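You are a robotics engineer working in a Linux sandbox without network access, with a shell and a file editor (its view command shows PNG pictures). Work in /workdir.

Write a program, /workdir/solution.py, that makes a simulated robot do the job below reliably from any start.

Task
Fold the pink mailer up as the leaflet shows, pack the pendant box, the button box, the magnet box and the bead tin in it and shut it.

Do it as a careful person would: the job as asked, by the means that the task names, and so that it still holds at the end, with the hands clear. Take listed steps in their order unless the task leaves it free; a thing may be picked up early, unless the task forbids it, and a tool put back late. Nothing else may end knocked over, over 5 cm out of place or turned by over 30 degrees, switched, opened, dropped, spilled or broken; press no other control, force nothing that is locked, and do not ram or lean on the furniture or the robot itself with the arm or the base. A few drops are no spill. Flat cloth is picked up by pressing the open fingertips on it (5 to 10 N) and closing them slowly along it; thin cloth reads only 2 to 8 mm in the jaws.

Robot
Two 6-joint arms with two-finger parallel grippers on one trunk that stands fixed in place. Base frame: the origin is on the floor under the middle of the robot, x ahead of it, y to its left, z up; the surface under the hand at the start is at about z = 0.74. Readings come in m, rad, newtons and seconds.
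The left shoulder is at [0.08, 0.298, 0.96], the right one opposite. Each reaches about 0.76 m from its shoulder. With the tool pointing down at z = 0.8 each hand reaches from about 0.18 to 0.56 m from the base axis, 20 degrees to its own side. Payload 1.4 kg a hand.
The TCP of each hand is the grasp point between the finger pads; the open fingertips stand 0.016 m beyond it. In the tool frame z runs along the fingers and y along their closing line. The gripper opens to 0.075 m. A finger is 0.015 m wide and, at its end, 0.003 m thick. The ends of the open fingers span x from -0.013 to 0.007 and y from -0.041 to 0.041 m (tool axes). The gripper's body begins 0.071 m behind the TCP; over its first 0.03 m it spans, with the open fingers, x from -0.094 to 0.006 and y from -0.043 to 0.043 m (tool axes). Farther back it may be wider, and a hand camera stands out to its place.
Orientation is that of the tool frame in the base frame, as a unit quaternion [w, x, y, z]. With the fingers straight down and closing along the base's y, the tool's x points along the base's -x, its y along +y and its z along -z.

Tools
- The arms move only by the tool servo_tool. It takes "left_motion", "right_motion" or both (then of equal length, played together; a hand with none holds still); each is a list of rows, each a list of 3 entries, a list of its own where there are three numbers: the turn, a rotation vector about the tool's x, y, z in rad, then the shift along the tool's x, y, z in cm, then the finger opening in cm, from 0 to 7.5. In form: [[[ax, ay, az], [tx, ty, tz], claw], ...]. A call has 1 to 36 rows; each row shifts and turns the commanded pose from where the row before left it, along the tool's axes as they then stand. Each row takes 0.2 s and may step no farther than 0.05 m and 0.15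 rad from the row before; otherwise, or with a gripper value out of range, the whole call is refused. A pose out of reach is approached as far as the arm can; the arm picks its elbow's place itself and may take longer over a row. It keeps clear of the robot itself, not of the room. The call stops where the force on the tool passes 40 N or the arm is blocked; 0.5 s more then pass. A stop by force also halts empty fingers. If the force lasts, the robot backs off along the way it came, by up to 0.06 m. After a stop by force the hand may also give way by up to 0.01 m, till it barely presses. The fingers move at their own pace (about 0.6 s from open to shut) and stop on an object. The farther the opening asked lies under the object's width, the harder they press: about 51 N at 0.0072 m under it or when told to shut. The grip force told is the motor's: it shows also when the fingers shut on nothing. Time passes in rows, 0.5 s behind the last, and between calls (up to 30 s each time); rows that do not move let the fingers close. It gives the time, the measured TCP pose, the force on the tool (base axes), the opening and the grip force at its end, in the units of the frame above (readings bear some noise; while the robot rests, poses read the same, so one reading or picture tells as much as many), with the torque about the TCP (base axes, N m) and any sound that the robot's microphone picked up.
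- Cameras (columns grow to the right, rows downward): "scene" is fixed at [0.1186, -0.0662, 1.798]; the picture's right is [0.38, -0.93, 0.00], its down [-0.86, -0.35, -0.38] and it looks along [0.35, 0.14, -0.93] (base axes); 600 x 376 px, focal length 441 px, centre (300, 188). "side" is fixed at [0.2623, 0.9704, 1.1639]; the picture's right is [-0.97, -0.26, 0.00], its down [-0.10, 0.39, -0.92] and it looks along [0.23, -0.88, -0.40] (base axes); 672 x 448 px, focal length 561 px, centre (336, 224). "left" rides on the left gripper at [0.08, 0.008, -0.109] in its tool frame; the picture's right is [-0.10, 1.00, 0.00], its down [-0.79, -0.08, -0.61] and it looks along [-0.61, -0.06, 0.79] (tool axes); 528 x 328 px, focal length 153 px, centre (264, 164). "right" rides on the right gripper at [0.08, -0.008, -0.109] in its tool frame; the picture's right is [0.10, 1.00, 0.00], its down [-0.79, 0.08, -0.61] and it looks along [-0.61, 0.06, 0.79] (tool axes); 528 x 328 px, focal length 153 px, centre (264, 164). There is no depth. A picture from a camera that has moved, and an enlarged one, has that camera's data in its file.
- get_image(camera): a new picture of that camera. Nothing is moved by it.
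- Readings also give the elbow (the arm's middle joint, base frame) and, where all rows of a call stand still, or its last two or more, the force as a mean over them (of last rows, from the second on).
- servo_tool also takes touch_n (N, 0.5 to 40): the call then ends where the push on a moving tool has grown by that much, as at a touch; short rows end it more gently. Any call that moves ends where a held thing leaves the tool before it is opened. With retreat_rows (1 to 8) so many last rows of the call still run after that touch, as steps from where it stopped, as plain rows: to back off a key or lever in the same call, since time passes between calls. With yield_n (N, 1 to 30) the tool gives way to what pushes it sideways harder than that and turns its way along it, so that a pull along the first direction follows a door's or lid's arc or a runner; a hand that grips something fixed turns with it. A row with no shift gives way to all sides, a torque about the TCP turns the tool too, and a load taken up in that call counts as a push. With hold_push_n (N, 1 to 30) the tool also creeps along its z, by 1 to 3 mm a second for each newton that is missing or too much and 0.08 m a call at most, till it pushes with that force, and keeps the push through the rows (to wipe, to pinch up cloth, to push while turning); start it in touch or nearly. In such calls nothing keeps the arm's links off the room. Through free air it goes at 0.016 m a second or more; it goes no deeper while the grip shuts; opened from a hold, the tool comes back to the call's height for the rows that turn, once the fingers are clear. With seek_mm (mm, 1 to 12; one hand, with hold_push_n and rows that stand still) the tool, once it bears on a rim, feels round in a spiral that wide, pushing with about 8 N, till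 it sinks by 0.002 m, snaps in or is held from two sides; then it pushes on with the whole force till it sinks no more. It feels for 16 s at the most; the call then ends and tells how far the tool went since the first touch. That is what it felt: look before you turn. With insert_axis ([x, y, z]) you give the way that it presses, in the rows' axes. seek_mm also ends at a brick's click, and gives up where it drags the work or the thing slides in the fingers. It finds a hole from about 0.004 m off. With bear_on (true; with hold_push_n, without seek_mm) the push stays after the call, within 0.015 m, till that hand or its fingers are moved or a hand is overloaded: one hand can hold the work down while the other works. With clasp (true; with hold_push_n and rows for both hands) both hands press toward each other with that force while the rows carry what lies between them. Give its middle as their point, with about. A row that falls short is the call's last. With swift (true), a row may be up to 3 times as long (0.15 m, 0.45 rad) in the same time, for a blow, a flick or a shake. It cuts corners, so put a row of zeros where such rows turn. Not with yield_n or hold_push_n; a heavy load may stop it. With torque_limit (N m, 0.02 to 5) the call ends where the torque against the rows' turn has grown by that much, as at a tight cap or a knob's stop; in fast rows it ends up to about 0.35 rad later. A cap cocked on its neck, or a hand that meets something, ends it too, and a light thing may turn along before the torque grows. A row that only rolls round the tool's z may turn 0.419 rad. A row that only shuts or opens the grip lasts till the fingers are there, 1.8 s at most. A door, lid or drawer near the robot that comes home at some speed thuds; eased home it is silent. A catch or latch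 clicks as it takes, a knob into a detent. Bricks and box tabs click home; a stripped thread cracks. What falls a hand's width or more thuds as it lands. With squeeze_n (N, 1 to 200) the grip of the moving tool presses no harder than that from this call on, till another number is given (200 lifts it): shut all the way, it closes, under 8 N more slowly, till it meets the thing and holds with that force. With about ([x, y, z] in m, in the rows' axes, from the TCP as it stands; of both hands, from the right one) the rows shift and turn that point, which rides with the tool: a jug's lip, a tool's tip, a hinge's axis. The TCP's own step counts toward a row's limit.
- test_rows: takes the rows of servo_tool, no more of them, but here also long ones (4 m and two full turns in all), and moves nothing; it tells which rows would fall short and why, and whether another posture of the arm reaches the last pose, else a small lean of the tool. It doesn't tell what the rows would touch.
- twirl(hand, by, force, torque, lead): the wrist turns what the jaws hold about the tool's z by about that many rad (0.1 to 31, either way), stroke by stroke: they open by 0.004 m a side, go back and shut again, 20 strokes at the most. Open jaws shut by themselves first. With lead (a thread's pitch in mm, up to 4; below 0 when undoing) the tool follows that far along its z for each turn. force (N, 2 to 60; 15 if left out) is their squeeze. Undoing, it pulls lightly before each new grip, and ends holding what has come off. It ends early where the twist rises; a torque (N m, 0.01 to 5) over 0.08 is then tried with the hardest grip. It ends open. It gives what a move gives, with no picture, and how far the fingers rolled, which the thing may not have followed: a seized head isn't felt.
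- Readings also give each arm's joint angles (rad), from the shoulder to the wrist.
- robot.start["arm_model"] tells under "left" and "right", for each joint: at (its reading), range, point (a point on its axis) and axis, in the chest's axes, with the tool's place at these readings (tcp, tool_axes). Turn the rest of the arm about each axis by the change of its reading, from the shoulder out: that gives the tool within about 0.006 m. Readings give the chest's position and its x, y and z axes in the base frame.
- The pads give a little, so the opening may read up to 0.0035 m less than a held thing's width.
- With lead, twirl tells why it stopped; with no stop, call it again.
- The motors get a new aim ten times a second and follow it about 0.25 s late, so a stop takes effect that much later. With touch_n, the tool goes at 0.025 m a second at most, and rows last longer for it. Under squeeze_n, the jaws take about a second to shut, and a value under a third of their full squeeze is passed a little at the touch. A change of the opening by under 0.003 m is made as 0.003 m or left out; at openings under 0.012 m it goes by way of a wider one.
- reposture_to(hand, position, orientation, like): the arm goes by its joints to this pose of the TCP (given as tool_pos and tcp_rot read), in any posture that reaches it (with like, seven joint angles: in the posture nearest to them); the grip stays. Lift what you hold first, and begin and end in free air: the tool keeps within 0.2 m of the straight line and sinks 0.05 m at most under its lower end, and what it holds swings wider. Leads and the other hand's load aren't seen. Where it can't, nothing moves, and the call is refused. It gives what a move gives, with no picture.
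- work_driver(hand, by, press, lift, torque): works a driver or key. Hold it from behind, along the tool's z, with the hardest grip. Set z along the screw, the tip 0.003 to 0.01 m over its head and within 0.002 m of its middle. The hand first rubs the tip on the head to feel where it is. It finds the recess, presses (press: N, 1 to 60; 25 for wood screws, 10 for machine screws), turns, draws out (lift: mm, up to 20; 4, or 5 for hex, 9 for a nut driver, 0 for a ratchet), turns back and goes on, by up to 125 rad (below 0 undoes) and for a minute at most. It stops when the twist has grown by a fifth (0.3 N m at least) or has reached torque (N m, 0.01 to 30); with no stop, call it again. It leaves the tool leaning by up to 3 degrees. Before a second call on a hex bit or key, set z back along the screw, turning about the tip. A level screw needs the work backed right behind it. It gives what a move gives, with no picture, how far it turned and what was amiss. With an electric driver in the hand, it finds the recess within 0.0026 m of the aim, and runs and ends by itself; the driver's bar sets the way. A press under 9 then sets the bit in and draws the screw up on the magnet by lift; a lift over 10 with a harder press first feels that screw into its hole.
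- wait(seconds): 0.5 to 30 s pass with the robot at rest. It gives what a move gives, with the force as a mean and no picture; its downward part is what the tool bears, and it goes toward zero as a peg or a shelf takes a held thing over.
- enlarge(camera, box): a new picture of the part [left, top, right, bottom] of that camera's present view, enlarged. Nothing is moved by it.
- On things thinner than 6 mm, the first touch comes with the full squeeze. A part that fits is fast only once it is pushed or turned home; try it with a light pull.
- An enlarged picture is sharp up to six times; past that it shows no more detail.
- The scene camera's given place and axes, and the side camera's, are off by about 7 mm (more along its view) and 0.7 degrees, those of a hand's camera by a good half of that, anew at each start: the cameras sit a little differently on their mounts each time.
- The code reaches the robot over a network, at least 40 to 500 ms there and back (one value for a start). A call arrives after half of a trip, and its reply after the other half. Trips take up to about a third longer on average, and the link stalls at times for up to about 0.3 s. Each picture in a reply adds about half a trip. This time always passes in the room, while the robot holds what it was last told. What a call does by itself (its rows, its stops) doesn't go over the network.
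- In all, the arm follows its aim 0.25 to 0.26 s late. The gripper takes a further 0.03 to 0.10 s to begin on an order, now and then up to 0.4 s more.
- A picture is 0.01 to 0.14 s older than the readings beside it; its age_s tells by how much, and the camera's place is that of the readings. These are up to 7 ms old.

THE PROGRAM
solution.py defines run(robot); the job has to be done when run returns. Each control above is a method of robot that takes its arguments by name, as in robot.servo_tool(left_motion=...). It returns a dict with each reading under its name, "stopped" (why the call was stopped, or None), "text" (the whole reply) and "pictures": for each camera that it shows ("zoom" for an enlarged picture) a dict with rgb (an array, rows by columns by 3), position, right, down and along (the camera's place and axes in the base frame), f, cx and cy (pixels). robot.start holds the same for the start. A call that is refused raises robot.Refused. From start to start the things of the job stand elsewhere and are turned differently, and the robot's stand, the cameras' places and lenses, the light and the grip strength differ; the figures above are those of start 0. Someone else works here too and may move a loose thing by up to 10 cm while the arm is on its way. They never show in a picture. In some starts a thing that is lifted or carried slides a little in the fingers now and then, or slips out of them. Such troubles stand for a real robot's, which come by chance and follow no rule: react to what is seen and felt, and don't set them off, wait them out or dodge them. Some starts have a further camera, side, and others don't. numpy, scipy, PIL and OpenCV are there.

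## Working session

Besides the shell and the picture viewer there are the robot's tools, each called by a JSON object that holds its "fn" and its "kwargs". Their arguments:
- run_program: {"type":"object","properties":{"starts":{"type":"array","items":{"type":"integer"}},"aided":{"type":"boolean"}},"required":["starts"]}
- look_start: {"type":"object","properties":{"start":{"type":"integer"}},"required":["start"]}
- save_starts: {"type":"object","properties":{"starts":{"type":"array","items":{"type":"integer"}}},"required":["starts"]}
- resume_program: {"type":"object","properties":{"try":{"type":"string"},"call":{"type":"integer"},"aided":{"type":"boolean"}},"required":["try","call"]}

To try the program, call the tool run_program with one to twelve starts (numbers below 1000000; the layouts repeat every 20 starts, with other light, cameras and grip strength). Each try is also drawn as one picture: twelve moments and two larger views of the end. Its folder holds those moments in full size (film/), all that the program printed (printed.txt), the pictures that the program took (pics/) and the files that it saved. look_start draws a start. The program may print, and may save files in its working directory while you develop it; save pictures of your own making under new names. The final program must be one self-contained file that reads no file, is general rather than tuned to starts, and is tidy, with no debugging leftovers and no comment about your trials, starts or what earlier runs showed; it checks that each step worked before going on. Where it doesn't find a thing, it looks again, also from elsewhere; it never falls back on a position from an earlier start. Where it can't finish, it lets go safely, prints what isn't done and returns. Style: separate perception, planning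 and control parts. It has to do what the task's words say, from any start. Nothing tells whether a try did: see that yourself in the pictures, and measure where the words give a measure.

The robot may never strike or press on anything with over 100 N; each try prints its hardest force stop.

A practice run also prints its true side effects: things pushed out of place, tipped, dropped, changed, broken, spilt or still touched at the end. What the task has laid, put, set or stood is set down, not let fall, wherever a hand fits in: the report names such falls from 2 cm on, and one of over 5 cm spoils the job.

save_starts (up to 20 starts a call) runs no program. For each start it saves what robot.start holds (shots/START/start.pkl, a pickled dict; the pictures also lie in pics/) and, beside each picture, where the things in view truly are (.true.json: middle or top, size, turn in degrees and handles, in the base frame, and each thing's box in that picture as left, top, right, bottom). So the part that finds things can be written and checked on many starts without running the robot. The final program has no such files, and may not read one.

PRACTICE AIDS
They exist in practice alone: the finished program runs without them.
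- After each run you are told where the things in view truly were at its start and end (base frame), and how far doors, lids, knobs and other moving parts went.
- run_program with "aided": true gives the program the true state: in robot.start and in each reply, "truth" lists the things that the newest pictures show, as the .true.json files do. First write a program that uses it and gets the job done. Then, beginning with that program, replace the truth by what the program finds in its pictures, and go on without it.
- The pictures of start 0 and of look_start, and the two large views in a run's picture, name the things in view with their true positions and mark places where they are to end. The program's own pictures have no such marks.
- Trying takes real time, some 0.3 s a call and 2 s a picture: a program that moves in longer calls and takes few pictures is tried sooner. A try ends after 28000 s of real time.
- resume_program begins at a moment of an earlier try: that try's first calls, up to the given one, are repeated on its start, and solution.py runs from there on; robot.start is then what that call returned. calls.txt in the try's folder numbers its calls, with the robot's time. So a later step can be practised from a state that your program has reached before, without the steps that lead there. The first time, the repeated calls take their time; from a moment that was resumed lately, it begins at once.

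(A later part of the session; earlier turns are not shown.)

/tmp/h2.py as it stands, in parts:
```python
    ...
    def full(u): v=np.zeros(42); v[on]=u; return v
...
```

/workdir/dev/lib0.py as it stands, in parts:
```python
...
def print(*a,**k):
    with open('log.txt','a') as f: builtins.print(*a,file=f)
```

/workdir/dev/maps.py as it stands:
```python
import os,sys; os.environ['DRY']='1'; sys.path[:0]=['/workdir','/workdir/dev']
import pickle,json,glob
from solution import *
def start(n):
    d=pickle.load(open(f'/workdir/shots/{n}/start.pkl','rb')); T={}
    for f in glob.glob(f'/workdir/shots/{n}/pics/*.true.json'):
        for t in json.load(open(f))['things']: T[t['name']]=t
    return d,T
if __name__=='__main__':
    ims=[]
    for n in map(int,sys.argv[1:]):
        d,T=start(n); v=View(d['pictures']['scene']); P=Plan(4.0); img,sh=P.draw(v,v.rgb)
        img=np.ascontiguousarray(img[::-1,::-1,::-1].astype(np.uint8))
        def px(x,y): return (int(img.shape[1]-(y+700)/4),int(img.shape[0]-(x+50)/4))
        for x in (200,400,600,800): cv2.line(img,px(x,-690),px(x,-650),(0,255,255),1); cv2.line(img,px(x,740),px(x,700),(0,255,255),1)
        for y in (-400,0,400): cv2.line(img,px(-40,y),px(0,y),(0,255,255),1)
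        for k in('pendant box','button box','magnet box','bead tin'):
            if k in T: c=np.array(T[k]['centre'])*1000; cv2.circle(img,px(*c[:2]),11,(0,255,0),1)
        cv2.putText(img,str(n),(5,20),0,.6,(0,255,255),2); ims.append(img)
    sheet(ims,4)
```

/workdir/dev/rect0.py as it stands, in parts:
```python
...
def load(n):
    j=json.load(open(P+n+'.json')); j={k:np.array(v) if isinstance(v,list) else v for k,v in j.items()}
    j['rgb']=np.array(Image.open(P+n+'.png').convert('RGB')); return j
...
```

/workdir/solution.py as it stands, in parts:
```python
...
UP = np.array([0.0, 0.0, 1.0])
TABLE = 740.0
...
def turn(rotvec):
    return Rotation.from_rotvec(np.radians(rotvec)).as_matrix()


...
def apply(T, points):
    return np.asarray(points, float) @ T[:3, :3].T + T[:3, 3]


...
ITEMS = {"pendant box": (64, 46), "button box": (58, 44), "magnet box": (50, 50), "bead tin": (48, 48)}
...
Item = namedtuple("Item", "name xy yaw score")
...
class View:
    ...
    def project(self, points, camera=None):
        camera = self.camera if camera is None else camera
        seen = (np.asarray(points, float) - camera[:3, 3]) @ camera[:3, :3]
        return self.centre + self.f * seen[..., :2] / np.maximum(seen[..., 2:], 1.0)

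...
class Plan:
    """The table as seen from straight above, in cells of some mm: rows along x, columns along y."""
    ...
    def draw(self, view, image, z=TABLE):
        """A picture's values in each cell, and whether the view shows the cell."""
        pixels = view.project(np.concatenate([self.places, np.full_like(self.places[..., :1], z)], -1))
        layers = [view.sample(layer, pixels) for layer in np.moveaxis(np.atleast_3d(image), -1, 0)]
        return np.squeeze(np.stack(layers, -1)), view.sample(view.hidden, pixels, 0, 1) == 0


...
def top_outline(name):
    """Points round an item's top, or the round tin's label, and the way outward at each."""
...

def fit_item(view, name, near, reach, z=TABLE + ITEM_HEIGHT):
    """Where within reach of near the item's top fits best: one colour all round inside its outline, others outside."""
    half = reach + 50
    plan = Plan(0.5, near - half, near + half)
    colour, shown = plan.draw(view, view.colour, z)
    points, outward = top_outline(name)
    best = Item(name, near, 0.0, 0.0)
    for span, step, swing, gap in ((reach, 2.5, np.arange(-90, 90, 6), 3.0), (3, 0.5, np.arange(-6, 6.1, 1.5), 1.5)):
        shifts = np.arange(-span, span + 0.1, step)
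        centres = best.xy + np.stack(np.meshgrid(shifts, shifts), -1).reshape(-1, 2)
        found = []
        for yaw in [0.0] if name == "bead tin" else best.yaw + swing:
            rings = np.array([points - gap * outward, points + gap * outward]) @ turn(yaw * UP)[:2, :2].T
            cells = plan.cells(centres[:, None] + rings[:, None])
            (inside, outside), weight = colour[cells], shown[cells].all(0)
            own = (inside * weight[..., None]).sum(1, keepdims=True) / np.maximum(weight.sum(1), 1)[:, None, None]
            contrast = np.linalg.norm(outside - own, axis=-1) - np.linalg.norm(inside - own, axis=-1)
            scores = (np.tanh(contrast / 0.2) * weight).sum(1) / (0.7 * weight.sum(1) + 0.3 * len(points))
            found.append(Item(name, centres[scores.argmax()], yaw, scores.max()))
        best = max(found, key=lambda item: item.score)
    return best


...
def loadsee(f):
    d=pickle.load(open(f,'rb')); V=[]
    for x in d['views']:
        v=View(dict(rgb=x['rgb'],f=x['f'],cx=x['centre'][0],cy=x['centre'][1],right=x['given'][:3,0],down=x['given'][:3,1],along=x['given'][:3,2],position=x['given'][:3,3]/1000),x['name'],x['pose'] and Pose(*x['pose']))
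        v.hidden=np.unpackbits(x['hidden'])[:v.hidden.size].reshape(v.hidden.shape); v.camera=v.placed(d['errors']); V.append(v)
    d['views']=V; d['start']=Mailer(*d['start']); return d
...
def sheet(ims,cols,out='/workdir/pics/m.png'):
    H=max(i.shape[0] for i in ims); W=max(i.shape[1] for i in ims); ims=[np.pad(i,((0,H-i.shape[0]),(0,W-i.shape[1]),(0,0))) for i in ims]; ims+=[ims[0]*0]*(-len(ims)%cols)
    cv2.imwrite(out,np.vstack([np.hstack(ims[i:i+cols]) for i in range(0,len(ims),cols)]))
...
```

```bash
cd /workdir; for s in 4 9 10 14 19; do echo "## $s"; cut -c1-150 runs/057_start$s/log.txt | sed -n '/checkpoint clear/,$p' | grep -v "item .* scene" | grep -v "slid " | head -60; done
```

```text
## 4
== checkpoint clear call 21 t15
table 200.0 720.0
   item 47 right mag (305,-234,-28) 0.48 0.48 0.59 0.44 miss [4.  5.7] 5
50 t34 down |r -93,413,4 lag -2,0,-1 F 1,0,1 w75 | 
51 t36 closed on 50 |r -93,413,4 lag -2,0,0 F -1,0,1 w51 | 
53 t39 brought |r -287,462,8 lag -1,0,1 F -1,1,0 w51 | 
54 t40 brought |r -286,462,3 lag -1,0,0 F 0,-1,3 w51 | 
   item 59 right bea (469,-239,0) 0.39 0.50 0.45 0.97 miss [ 1.4 -1.1]
63 t48 down |r -232,325,5 lag -1,0,-3 F 0,1,0 w74 | 
64 t51 closed on 48 |r -232,325,5 lag 0,1,-3 F 0,0,1 w47 | 
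66 t54 brought |r -209,532,12 lag -2,1,-1 F 1,0,0 w47 | 
67 t54 brought |r -209,533,4 lag -1,0,-1 F 1,0,1 w47 | 
== checkpoint place call 69 t57
   see 73 (461,162,145.9) sc 0.84 
75 t65 slide down |l 50,-93,4 lag 1,2,-4 F 1,0,2 |r -21,201,4 lag 0,3,-4 F -1,-2,3 | 
   see 86 (381,65,181.4) sc 0.69 
88 t80 slide down |l -62,-92,4 lag 3,0,-4 F 3,0,4 |r 62,181,3 lag -1,2,-2 F 0,0,3 | 
   see 99 (353,43,214.6) sc 0.61 
101 t94 slide down |l -102,-41,5 lag 1,-2,-4 F -1,1,6 |r 111,160,3 lag 1,2,-2 F 1,0,0 | 
   see 109 (341,27,235.8) sc 0.64 
111 t106 slide down |l -134,9,4 lag 3,-1,-4 F 1,-2,6 |r 112,78,3 lag 1,2,-2 F 0,0,2 | 
   see 119 (334,4,265.3) sc 0.70 
121 t118 slide down |l -143,41,5 lag 1,-2,-4 F -1,0,6 |r 142,38,3 lag 1,1,-2 F 0,-2,1 | 
   see 129 (336,1,270.5) sc 0.76 
== checkpoint crease call 129 t124
## 9
== checkpoint clear call 21 t17
table 168.0 652.0
   item 34 left pen (255,354,38) 0.77 0.55 0.59 0.39 miss [4.  3.1] -1
36 t31 down |l -270,-87,4 lag -2,0,0 F 0,-1,1 w75 | 
37 t34 closed on 46 |l -270,-87,3 lag -2,1,0 F 0,0,-1 w45 | 
39 t37 brought |l -323,97,9 lag 0,-1,0 F 0,0,1 w45 | 
40 t38 brought |l -323,96,9 lag 0,-1,0 F 0,-1,-1 w45 | 
   item 45 left but (457,308,27) 0.75 0.82 0.38 0.37 miss [2.5 0.6] 1
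48 t46 down |l -221,114,2 lag -1,0,-1 F 1,-3,7 w75 | 
49 t49 closed on 44 |l -222,114,3 lag 1,0,-2 F 0,-2,4 w44 | 
51 t51 brought |l -286,192,10 lag -2,2,-1 F 1,-2,1 w44 | 
52 t52 brought |l -287,194,3 lag -1,1,-2 F 0,-1,3 w44 | 
   item 57 right mag (348,-238,9) 0.55 0.89 1.00 0.46 miss [ 0.5 -1.2] 1
60 t61 down |r 323,-12,3 lag -1,-2,0 F 0,-2,4 w75 | 
61 t64 closed on 50 |r 324,-12,3 lag -2,-2,0 F 1,-2,2 w49 | 
63 t66 brought |r 470,79,8 lag -1,-2,1 F 0,-2,0 w49 | 
64 t67 brought |r 469,79,3 lag 0,-2,0 F 0,0,2 w49 | 
   item 69 right bea (515,-259,0) 0.40 0.45 0.44 1.00 miss [ 0.1 -1.5]
72 t76 down |r 348,155,4 lag 0,-2,0 F 0,0,1 w75 | 
73 t78 closed on 48 |r 348,155,5 lag 1,-2,-1 F 0,-1,2 w47 | 
75 t81 brought |r 481,-26,11 lag 1,-2,0 F 0,1,-2 w47 | 
76 t82 brought |r 481,-26,6 lag 1,-1,0 F 0,-1,1 w47 | 
== checkpoint place call 78 t85
   see 82 (350,85,-88.3) sc 0.87 
84 t93 slide down |l -140,39,3 lag -2,1,-2 F -1,-1,6 |r 141,39,4 lag 2,-1,-4 F -1,0,2 | 
   see 91 (336,13,-89.9) sc 0.87 
93 t106 slide down |l -140,38,4 lag -3,1,-3 F 0,-1,4 |r 142,40,4 lag 1,-1,-3 F 0,-1,2 | 
   see 101 (334,2,-90.2) sc 0.86 
== checkpoint crease call 101 t112
## 10
== checkpoint clear call 21 t16
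table 320.0 812.0
   item 37 left pen (408,276,-50) 0.84 0.67 0.46 0.46 miss [1.4 1.3] -3
40 t32 down |l -293,44,4 lag 1,0,0 F -2,-1,6 w75 | 
41 t34 closed on 46 |l -293,45,4 lag 2,0,-1 F 0,1,3 w46 | 
43 t36 brought |l -377,108,11 lag 0,2,-1 F 0,0,0 w46 | 
44 t38 brought |l -377,109,5 lag 0,1,0 F 0,2,1 w46 | 
   item 49 left but (557,277,40) 0.82 0.87 0.41 0.30 miss [-1.3 -3.1] -0
53 t47 down |l -243,184,7 lag 1,-1,0 F -1,-1,0 w75 | 
54 t50 closed on 44 |l -243,184,6 lag 0,-2,0 F 0,0,3 w43 | 
56 t53 brought |l -481,114,12 lag -1,1,0 F 0,-2,1 w43 | 
57 t54 brought |l -483,114,8 lag 1,1,0 F 1,1,1 w43 | 
   item 62 right mag (693,-219,-70) 0.52 0.44 0.90 0.47 miss [-10.2  -4.9] -0
65 t65 down |r 271,140,6 lag 1,-2,-3 F 0,1,2 w75 | 
66 t67 closed on 50 |r 272,142,6 lag 0,-4,-3 F 2,3,4 w49 | 
68 t70 brought |r 336,-195,13 lag 1,1,-1 F 0,-1,1 w49 | 
69 t71 brought |r 336,-196,5 lag 2,1,-2 F 0,0,0 w49 | 
   item 74 right but (482,-335,78) 0.42 0.47 0.43 0.36 miss [-72.  809.3] -8
   item 90 right bea (477,-389,0) 0.31 0.37 0.25 1.00 miss [-4.4 -2.3]
93 t92 down |r 355,-123,4 lag 2,-2,-2 F -1,0,0 w75 | 
94 t94 closed on 48 |r 355,-123,3 lag 2,-2,-1 F 0,0,1 w47 | 
96 t96 brought |r 345,-99,11 lag 3,-1,-2 F 0,-2,0 w47 | 
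97 t97 brought |r 345,-99,3 lag 2,-1,0 F 0,1,2 w47 | 
== checkpoint place call 99 t99
   see 103 (469,-14,-69.5) sc 0.83 
105 t107 slide down |l -181,19,4 lag -1,1,-3 F -4,-1,14 |r 100,-20,4 lag 2,-2,-4 F 1,0,4 | 
   see 115 (380,-8,-85.1) sc 0.56 
117 t122 slide down |l -141,29,4 lag -2,0,-3 F -2,-1,12 |r 142,18,2 lag 0,1,-2 F 1,-1,6 | 
   see 123 (375,-3,-87.3) sc 0.56 
== checkpoint crease call 123 t127
## 14
== checkpoint clear call 21 t18
table 264.0 752.0
39 t37 dragged |r 308,107,17 lag 1,-26,-21 F -2,0,5 | 
   item 56 right mag (665,-138,-14) 0.61 0.52 0.84 0.44 miss [-5.2 -1.1] 0
59 t57 down |r 308,128,6 lag -1,0,-4 F 0,-4,5 w74 | 
60 t59 closed on 50 |r 308,129,6 lag -1,-1,-4 F -1,1,6 w50 | 
62 t63 brought |r 472,-163,14 lag -1,3,-2 F 0,-1,0 w50 | 
63 t64 brought |r 471,-163,6 lag 0,3,-2 F 0,0,0 w50 | 
   item 68 right bea (472,-253,0) 0.40 0.45 0.39 1.00 miss [ 0.3 -3.8]
70 t72 down |r 358,-92,4 lag 0,1,-1 F 0,1,1 w75 | 
71 t74 closed on 48 |r 358,-92,4 lag 0,1,-1 F 0,0,0 w46 | 
73 t77 brought |r 455,-266,10 lag 0,2,1 F 1,-1,2 w46 | 
   [74] stopped in row 1 (right hand): the force on the tool passed its limit at 40 N (the readings are from after the stop); the commanded pose is no
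74 t78 brought |r 454,-266,4 lag 0,0,0 F 0,-1,3 w46 | 
== checkpoint place call 76 t81
   see 80 (452,116,-72.5) sc 0.64 
82 t89 slide down |l -181,30,4 lag 0,1,-3 F -1,2,9 |r 132,-23,5 lag 1,0,-6 F 2,-2,8 | 
   see 93 (347,11,-87.7) sc 0.51 
95 t107 slide down |l -142,41,4 lag 0,-1,-3 F -1,1,8 |r 141,38,4 lag 2,1,-4 F 3,-2,9 | 
   see 101 (340,3,-89.3) sc 0.56 
== checkpoint crease call 101 t112
## 19
== checkpoint clear call 21 t22
table 204.0 708.0
   item 33 left pen (282,263,78) 0.72 0.61 0.58 0.42 miss [ 0.9 -3.9] 0
36 t44 down |l 277,48,5 lag 1,1,0 F -2,-1,-1 w75 | 
37 t46 closed on 46 |l 277,48,5 lag 1,1,0 F 0,0,0 w46 | 
39 t50 brought |l 296,-239,11 lag 1,0,0 F 0,2,0 w45 | 
40 t51 brought |l 295,-238,4 lag 1,-1,-1 F 1,0,0 w45 | 
   item 45 right mag (373,-221,-54) 0.47 0.77 0.98 0.52 miss [2.  1.2] 0
48 t62 down |r -180,240,5 lag 3,0,0 F 1,0,1 w75 | 
49 t65 closed on 50 |r -180,240,4 lag 3,0,1 F 0,1,1 w49 | 
51 t68 brought |r -352,271,9 lag 2,-1,1 F 1,1,1 w49 | 
52 t69 brought |r -353,271,4 lag 2,-2,0 F -1,0,2 w49 | 
   item 61 right bea (271,-302,0) 0.30 0.39 0.42 0.94 miss [4.1 1. ]
65 t83 down |r -191,366,4 lag 3,0,-1 F 0,0,2 w75 | 
66 t86 closed on 48 |r -191,367,3 lag 3,0,-1 F -1,0,0 w47 | 
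68 t89 brought |r -307,365,11 lag 0,1,-2 F 0,0,1 w47 | 
69 t90 brought |r -308,366,4 lag 0,0,0 F 0,0,2 w47 | 
== checkpoint place call 71 t94
   see 75 (474,60,123.2) sc 0.79 
77 t106 slide down |l 71,-40,3 lag 1,-1,-3 F 1,2,6 |r -63,172,4 lag 1,1,-3 F -2,1,10 | 
   see 89 (400,56,165.2) sc 0.71 
91 t126 slide down |l -9,-101,3 lag 1,-1,-2 F 1,1,4 |r 9,193,3 lag 1,0,-2 F -2,3,15 | 
   see 101 (375,51,192.2) sc 0.68 
103 t144 slide down |l -59,-70,3 lag 0,-3,-3 F 0,-1,6 |r 61,153,4 lag 1,0,-3 F 2,3,12 | 
   see 114 (345,37,228.1) sc 0.64 
116 t164 slide down |l -119,-1,3 lag -2,-2,-3 F 1,-2,4 |r 112,93,3 lag 1,-2,-2 F 3,1,12 | 
   see 125 (331,9,263.6) sc 0.73 
127 t181 slide down |l -142,40,4 lag -1,-1,-3 F -1,-1,6 |r 143,41,4 lag -1,-2,-3 F 1,-1,10 | 
   see 134 (333,2,269.3) sc 0.69 
== checkpoint crease call 134 t188
```

```bash
cd /workdir; cat dev/t3.py; cat > dev/it.py <<'E'
# it.py files... : overlay of item fits
import sys; sys.path.insert(0,'/workdir'); 
exec(open('/workdir/solution.py').read())
ims=[]
for f in sys.argv[1:]:
    d=loadsee(f); v=d['views'][0]; img=np.ascontiguousarray(np.clip(v.rgb,0,255).astype(np.uint8)[...,::-1]); img[v.hidden>0]=img[v.hidden>0]*.7+np.array([50,0,0])
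    for n,xy,yaw,sc in d['fits']:
        if sc>.6:
            P=top_outline(n)[0]@turn(yaw*UP)[:2,:2].T+xy; px=v.project(np.c_[P,np.full(len(P),TABLE+16)])
            for p in px: cv2.circle(img,tuple(p.astype(int)),2,dict(zip(ITEMS,[(0,0,255),(0,255,0),(255,0,0),(0,255,255)]))[n],-1)
    ims.append(img)
sheet(ims,2)
E
python3 dev/it.py runs/057_start2/item_062.pkl runs/057_start6/item_044.pkl runs/057_start11/item_035.pkl $(ls runs/057_start9/item_0*.pkl | sed -n 9p)
```

```text
import sys,time; sys.path[:0]=['/workdir/dev']
from maps import *
A=[start(n) for n in range(20)]
for n,(d,T) in enumerate(A):
    I=[Item(k,np.array(T[k]['centre'][:2])*1000,T[k]['yaw'],1) for k in ITEMS]; o='%2d'%n
    for it in I:
        h='left' if it.xy[1]>0 else 'right'; g=plan_grasp(h,it,[j for j in I if j is not it],(26,32,38))
        o+=' | %3.0f,%4.0f '%tuple(it.xy)+('h%4.0f L%d w%d m%2.0f'%(*g,leeway(h,on_item(it.xy,*g[:2]))) if g else 'NONE')
    print(o)
P=Plan(10.,(200,-450),(720,540))
def cover(st):
    out=[]
    for d,T in A:
        v=View(d['pictures']['scene'])
        for h in HANDS: v.hidden|=v.silhouette(arm_solids(h,over_table(h,*st)),10)
        Q=Plan(10.,(150,-500),(770,590)); out.append(ndimage.binary_erosion(Q.draw(v,v.pink)[1],iterations=4)[5:-5,5:-5])
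    return np.array(out)
S=[(230,500,200,0,0,30),(200,520,160,0,0,60),(250,540,130,-10,0,60),(330,110,170,10,0,0),(290,120,130,15,0,70),(260,110,150,25,0,70),(450,130,120,15,0,80),(420,460,170,0,10,0),(250,300,200,0,0,0),(480,300,170,0,20,0)]
C=[cover(s) for s in S]
for s,c in zip(S,C): print(s,'%.2f'%c.mean(),['%.0f'%leeway(h,over_table(h,*s)) for h in HANDS])
import itertools
for r in (2,3):
    print(sorted([(round(float(np.any([C[i] for i in c],0).mean()),3),c) for c in itertools.combinations(range(len(S)),r)])[-4:])
```

View /workdir/pics/m.png

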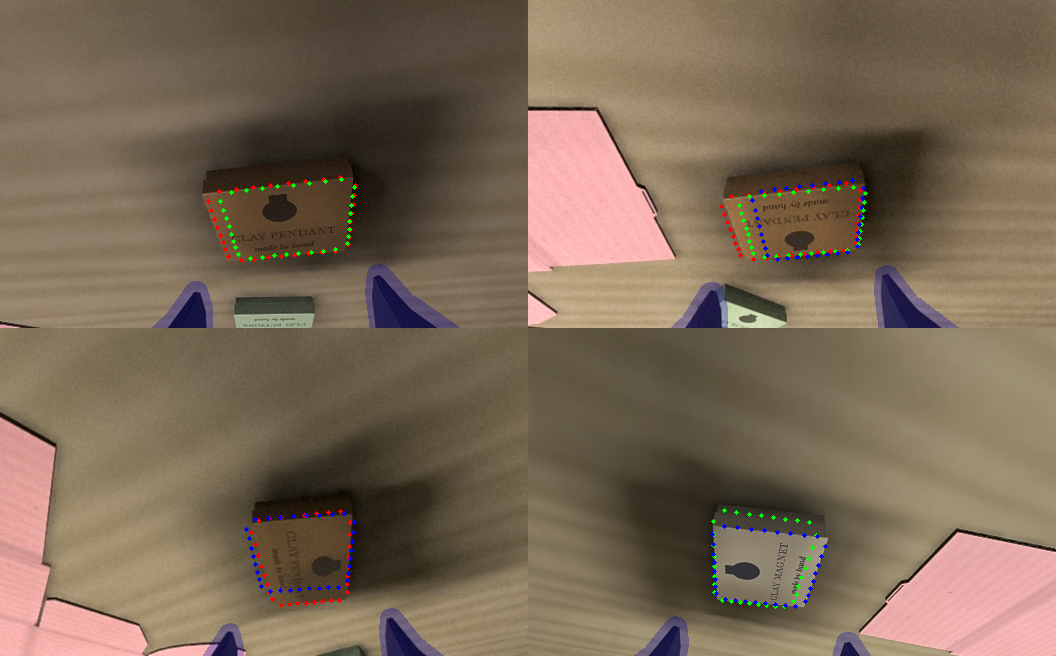

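```bash
cd /workdir; grep "item .* scene bea" runs/057_start10/log.txt | cut -c1-100 | head -5; grep -A3 "^73 t77" runs/057_start14/log.txt | cut -c1-330; cat > dev/t5.py <<'E'
import sys,glob,os
src=open('/workdir/solution.py').read()
def build(scale,gap):
    g={}; exec(src.replace('np.tanh(contrast / 0.2)','np.tanh(contrast / %s)'%scale).replace('np.arange(-6, 6.1, 1.5), 1.5))','np.arange(-6, 6.1, 1.5), %s))'%gap),g); return g
G=build(.2,1.5); import numpy as np
D=[]
for f in sorted(glob.glob('/workdir/runs/057_*/item_*.pkl')):
    d=G['pickle'].load(open(f,'rb'))
    if d['views'][0]['name']=='scene': continue
    if ('start2/' in f and not f.endswith('062.pkl')) or ('start6/' in f and not f.endswith('044.pkl')): continue
    d=G['loadsee'](f); b=max(d['fits'],key=lambda x:x[3])
    T={n:G['apply'](d['gauge'],np.array(d['things'][n]['centre'])*1000)[:2] for n in G['ITEMS']}
    n=min(T,key=lambda n:np.linalg.norm(T[n]-b[1])); D.append((f[17:],d,n,T[n]))
for scale,gap in ((.2,1.5),(.1,1.5),(.1,1.0),(.06,1.0)):
    g=build(scale,gap); tr=[];fa=[];ms=[]
    for f,d,n,t in D:
        v=d['views'][0]; it=g['fit_item'](v,n,t+(3,-3),15); tr.append(it.score); ms.append(np.linalg.norm(it.xy-t))
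        fa.append(max(g['fit_item'](v,n,t+o,15).score for o in ((45,10),(-10,-45))))
    print(scale,gap,'\n true',' '.join('%s%.2f'%(x[2][0:2],s) for x,s in zip(D,tr)),'\n miss',np.round(ms).astype(int),'\n false',np.round(np.sort(fa)[-8:]*100))
E
python3 dev/t5.py
```

```text
   item 32 scene bea (498,-350,0) 0.19 0.22 0.21 1.00 miss [-1.2 -2.6]
   item 87 scene bea (475,-388,0) 0.18 0.25 0.23 1.00 miss [-1.9 -3.3]
73 t77 brought |r 455,-266,10 lag 0,2,1 F 1,-1,2 w46 | 
   [74] stopped in row 1 (right hand): the force on the tool passed its limit at 40 N (the readings are from after the stop); the commanded pose is now the measured one
74 t78 brought |r 454,-266,4 lag 0,0,0 F 0,-1,3 w46 | 
== checkpoint place call 76 t81
0.2 1.5 
 true pe0.85 bu0.87 ma0.90 be1.00 be1.00 pe0.78 ma0.85 be1.00 pe0.71 ma0.98 be0.94 pe0.68 ma0.59 be0.97 pe0.69 pe0.78 bu0.82 ma1.00 be1.00 
 miss [ 2  4 11  6  5  5  6  4  4  2  4 15  7  2  5  5  3  3  2] 
 false [43. 44. 45. 45. 45. 48. 49. 50.]
0.1 1.5 
 true pe0.95 bu0.96 ma0.98 be1.00 be1.00 pe0.86 ma0.95 be1.00 pe0.56 ma1.00 be0.99 pe0.79 ma0.56 be1.00 pe0.71 pe0.85 bu0.88 ma1.00 be1.00 
 miss [ 2  4 11  6  5  5  6  4 12  2  4 12  8  2 11  5  3  3  2] 
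 false [56. 59. 59. 62. 64. 64. 65. 67.]
0.1 1.0 
 true pe0.89 bu0.93 ma0.89 be1.00 be1.00 pe0.79 ma0.83 be1.00 pe0.48 ma0.99 be0.91 pe0.68 ma0.49 be0.95 pe0.62 pe0.77 bu0.85 ma1.00 be1.00 
 miss [ 2  3 11  6  5  5  7  4 13  2  4 11  8  2 11  5  3  2  2] 
 false [47. 47. 48. 50. 54. 57. 57. 59.]
0.06 1.0 
 true pe0.93 bu0.96 ma0.94 be1.00 be1.00 pe0.86 ma0.86 be1.00 pe0.56 ma1.00 be0.96 pe0.79 ma0.56 be0.99 pe0.73 pe0.79 bu0.92 ma1.00 be1.00 
 miss [ 2  3 11  6  5  5  7  4 13  2  4 11  8  2 11  5  3  2  2] 
 false [59. 60. 61. 61. 63. 65. 67. 71.]
```

```bash
cd /workdir; cat > dev/t5.py <<'E'
import sys,glob,os
exec(open('/workdir/solution.py').read())
D=[];S=[]
for f in sorted(glob.glob('/workdir/runs/057_*/item_*.pkl')):
    k=int(f[-7:-4])
    if ('start2/' in f and k>62) or ('start6/' in f and k>44): continue
    d=loadsee(f); b=max(d['fits'],key=lambda x:x[3])
    T={n:apply(d['gauge'],np.array(d['things'][n]['centre'])*1000)[:2] for n in ITEMS}
    n=min(T,key=lambda n:np.linalg.norm(T[n]-b[1])); (S if d['views'][0].name=='scene' else D).append((f[17:],d,n,T[n],b))
def fit2(view,name,near,reach,scale,shade,g1,z=TABLE+16):
    half = reach + 50
    plan = Plan(0.5, near - half, near + half)
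    colour, shown = plan.draw(view, view.colour, z)
    points, outward = top_outline(name)
    best = Item(name, near, 0.0, 0.0)
    for span, step, swing, gap in ((reach, 2.0, np.arange(-90, 90, 5), 2.5), (3, 0.5, np.arange(-6, 6.1, 1.5), g1)):
        shifts = np.arange(-span, span + 0.1, step)
        centres = best.xy + np.stack(np.meshgrid(shifts, shifts), -1).reshape(-1, 2)
        found = []
        for yaw in [0.0] if name == "bead tin" else best.yaw + swing:
            rings = np.array([points - gap * outward, points + gap * outward]) @ turn(yaw * UP)[:2, :2].T
            cells = plan.cells(centres[:, None] + rings[:, None])
            (inside, outside), weight = colour[cells], shown[cells].all(0)
            own = (inside * weight[..., None]).sum(1, keepdims=True) / np.maximum(weight.sum(1), 1)[:, None, None]
            odd=inside-own; odd=odd-shade*odd.mean(-1,keepdims=True)
            st=outside-inside; st=st+1.0*(st-st.mean(-1,keepdims=True))
            contrast = np.linalg.norm(st, axis=-1) - np.linalg.norm(odd, axis=-1)
            scores = (np.tanh(contrast / scale) * weight).sum(1) / (0.7 * weight.sum(1) + 0.3 * len(points))
            found.append(Item(name, centres[scores.argmax()], yaw, scores.max()))
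        best = max(found, key=lambda item: item.score)
    return best
for P in ((.2,.8,1.5),(.2,.5,1.5),(.3,.7,1.2)):
    tr=[];fa=[];ms=[]
    for f,d,n,t,b in D:
        v=d['views'][0]; it=fit2(v,n,t+(3,-3),15,*P); tr.append(it.score); ms.append(np.linalg.norm(it.xy-t))
        fa.append(max(fit2(v,n,t+o,15,*P).score for o in ((45,10),(-10,-45))))
    print(P,'\n true',' '.join('%s%.2f'%(x[2][0:2],s) for x,s in zip(D,tr)),'\n miss',np.round(ms).astype(int),'\n false',np.round(np.sort(fa)[-8:]*100))
    tr=[];fa=[];ot=[]
    for f,d,n,t,b in S[::2]:
        v=d['views'][0]; sc={m:fit2(v,m,b[1],10,*P).score for m in ITEMS}
        if np.linalg.norm(t-b[1])<15: tr.append(sc.pop(n)); ot.append(max(sc.values()))
        else: fa.append(max(sc.values()))
    print(' scene true',np.sort(tr)[:5]*100,'other',np.sort(ot)[-4:]*100,'false',np.sort(fa)[-4:]*100)
E
python3 dev/t5.py
```

```text
(0.2, 0.8, 1.5) 
 true pe0.97 bu0.98 ma0.93 be1.00 be1.00 pe0.94 ma0.93 be1.00 pe0.98 ma0.99 be0.99 pe0.96 pe0.96 pe0.95 ma0.97 be1.00 pe0.97 pe0.97 pe0.98 bu0.99 ma1.00 be1.00 
 miss [ 2  2 11  6  5  4  6  4  2  2  3  4  3  4  2  2  3  4  5  2  1  2] 
 false [38. 40. 42. 44. 47. 47. 51. 52.]
 scene true [83.  99.6 99.7 99.7 99.7] other [91.7 92.3 95.4 96.1] false [65.4 69.2 72.4 73.6]
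(0.2, 0.5, 1.5) 
 true pe0.91 bu0.97 ma0.92 be1.00 be1.00 pe0.89 ma0.91 be1.00 pe0.96 ma0.98 be0.99 pe0.94 pe0.92 pe0.93 ma0.89 be1.00 pe0.95 pe0.95 pe0.93 bu0.97 ma1.00 be1.00 
 miss [ 2  2 11  6  5  4  6  4  2  2  3  4  3  4  2  2  3  4  6  1  1  2] 
 false [28. 28. 30. 32. 34. 36. 41. 44.]
 scene true [83.  99.6 99.6 99.6 99.7] other [82.8 84.7 85.7 86.8] false [53.4 53.9 64.5 66.7]
(0.3, 0.7, 1.2) 
 true pe0.83 bu0.90 ma0.82 be1.00 be0.99 pe0.79 ma0.82 be1.00 pe0.89 ma0.93 be0.91 pe0.87 pe0.85 pe0.85 ma0.80 be0.93 pe0.87 pe0.87 pe0.90 bu0.93 ma0.99 be0.99 
 miss [ 2  2 11  6  5  4  6  4  2  2  3  4  4  4  2  2  3  4  5  2  2  2] 
 false [28. 30. 30. 31. 32. 33. 33. 42.]
 scene true [82.8 97.1 97.1 97.2 97.2] other [75.9 80.  82.1 83.8] false [55.3 57.6 57.7 64. ]
```

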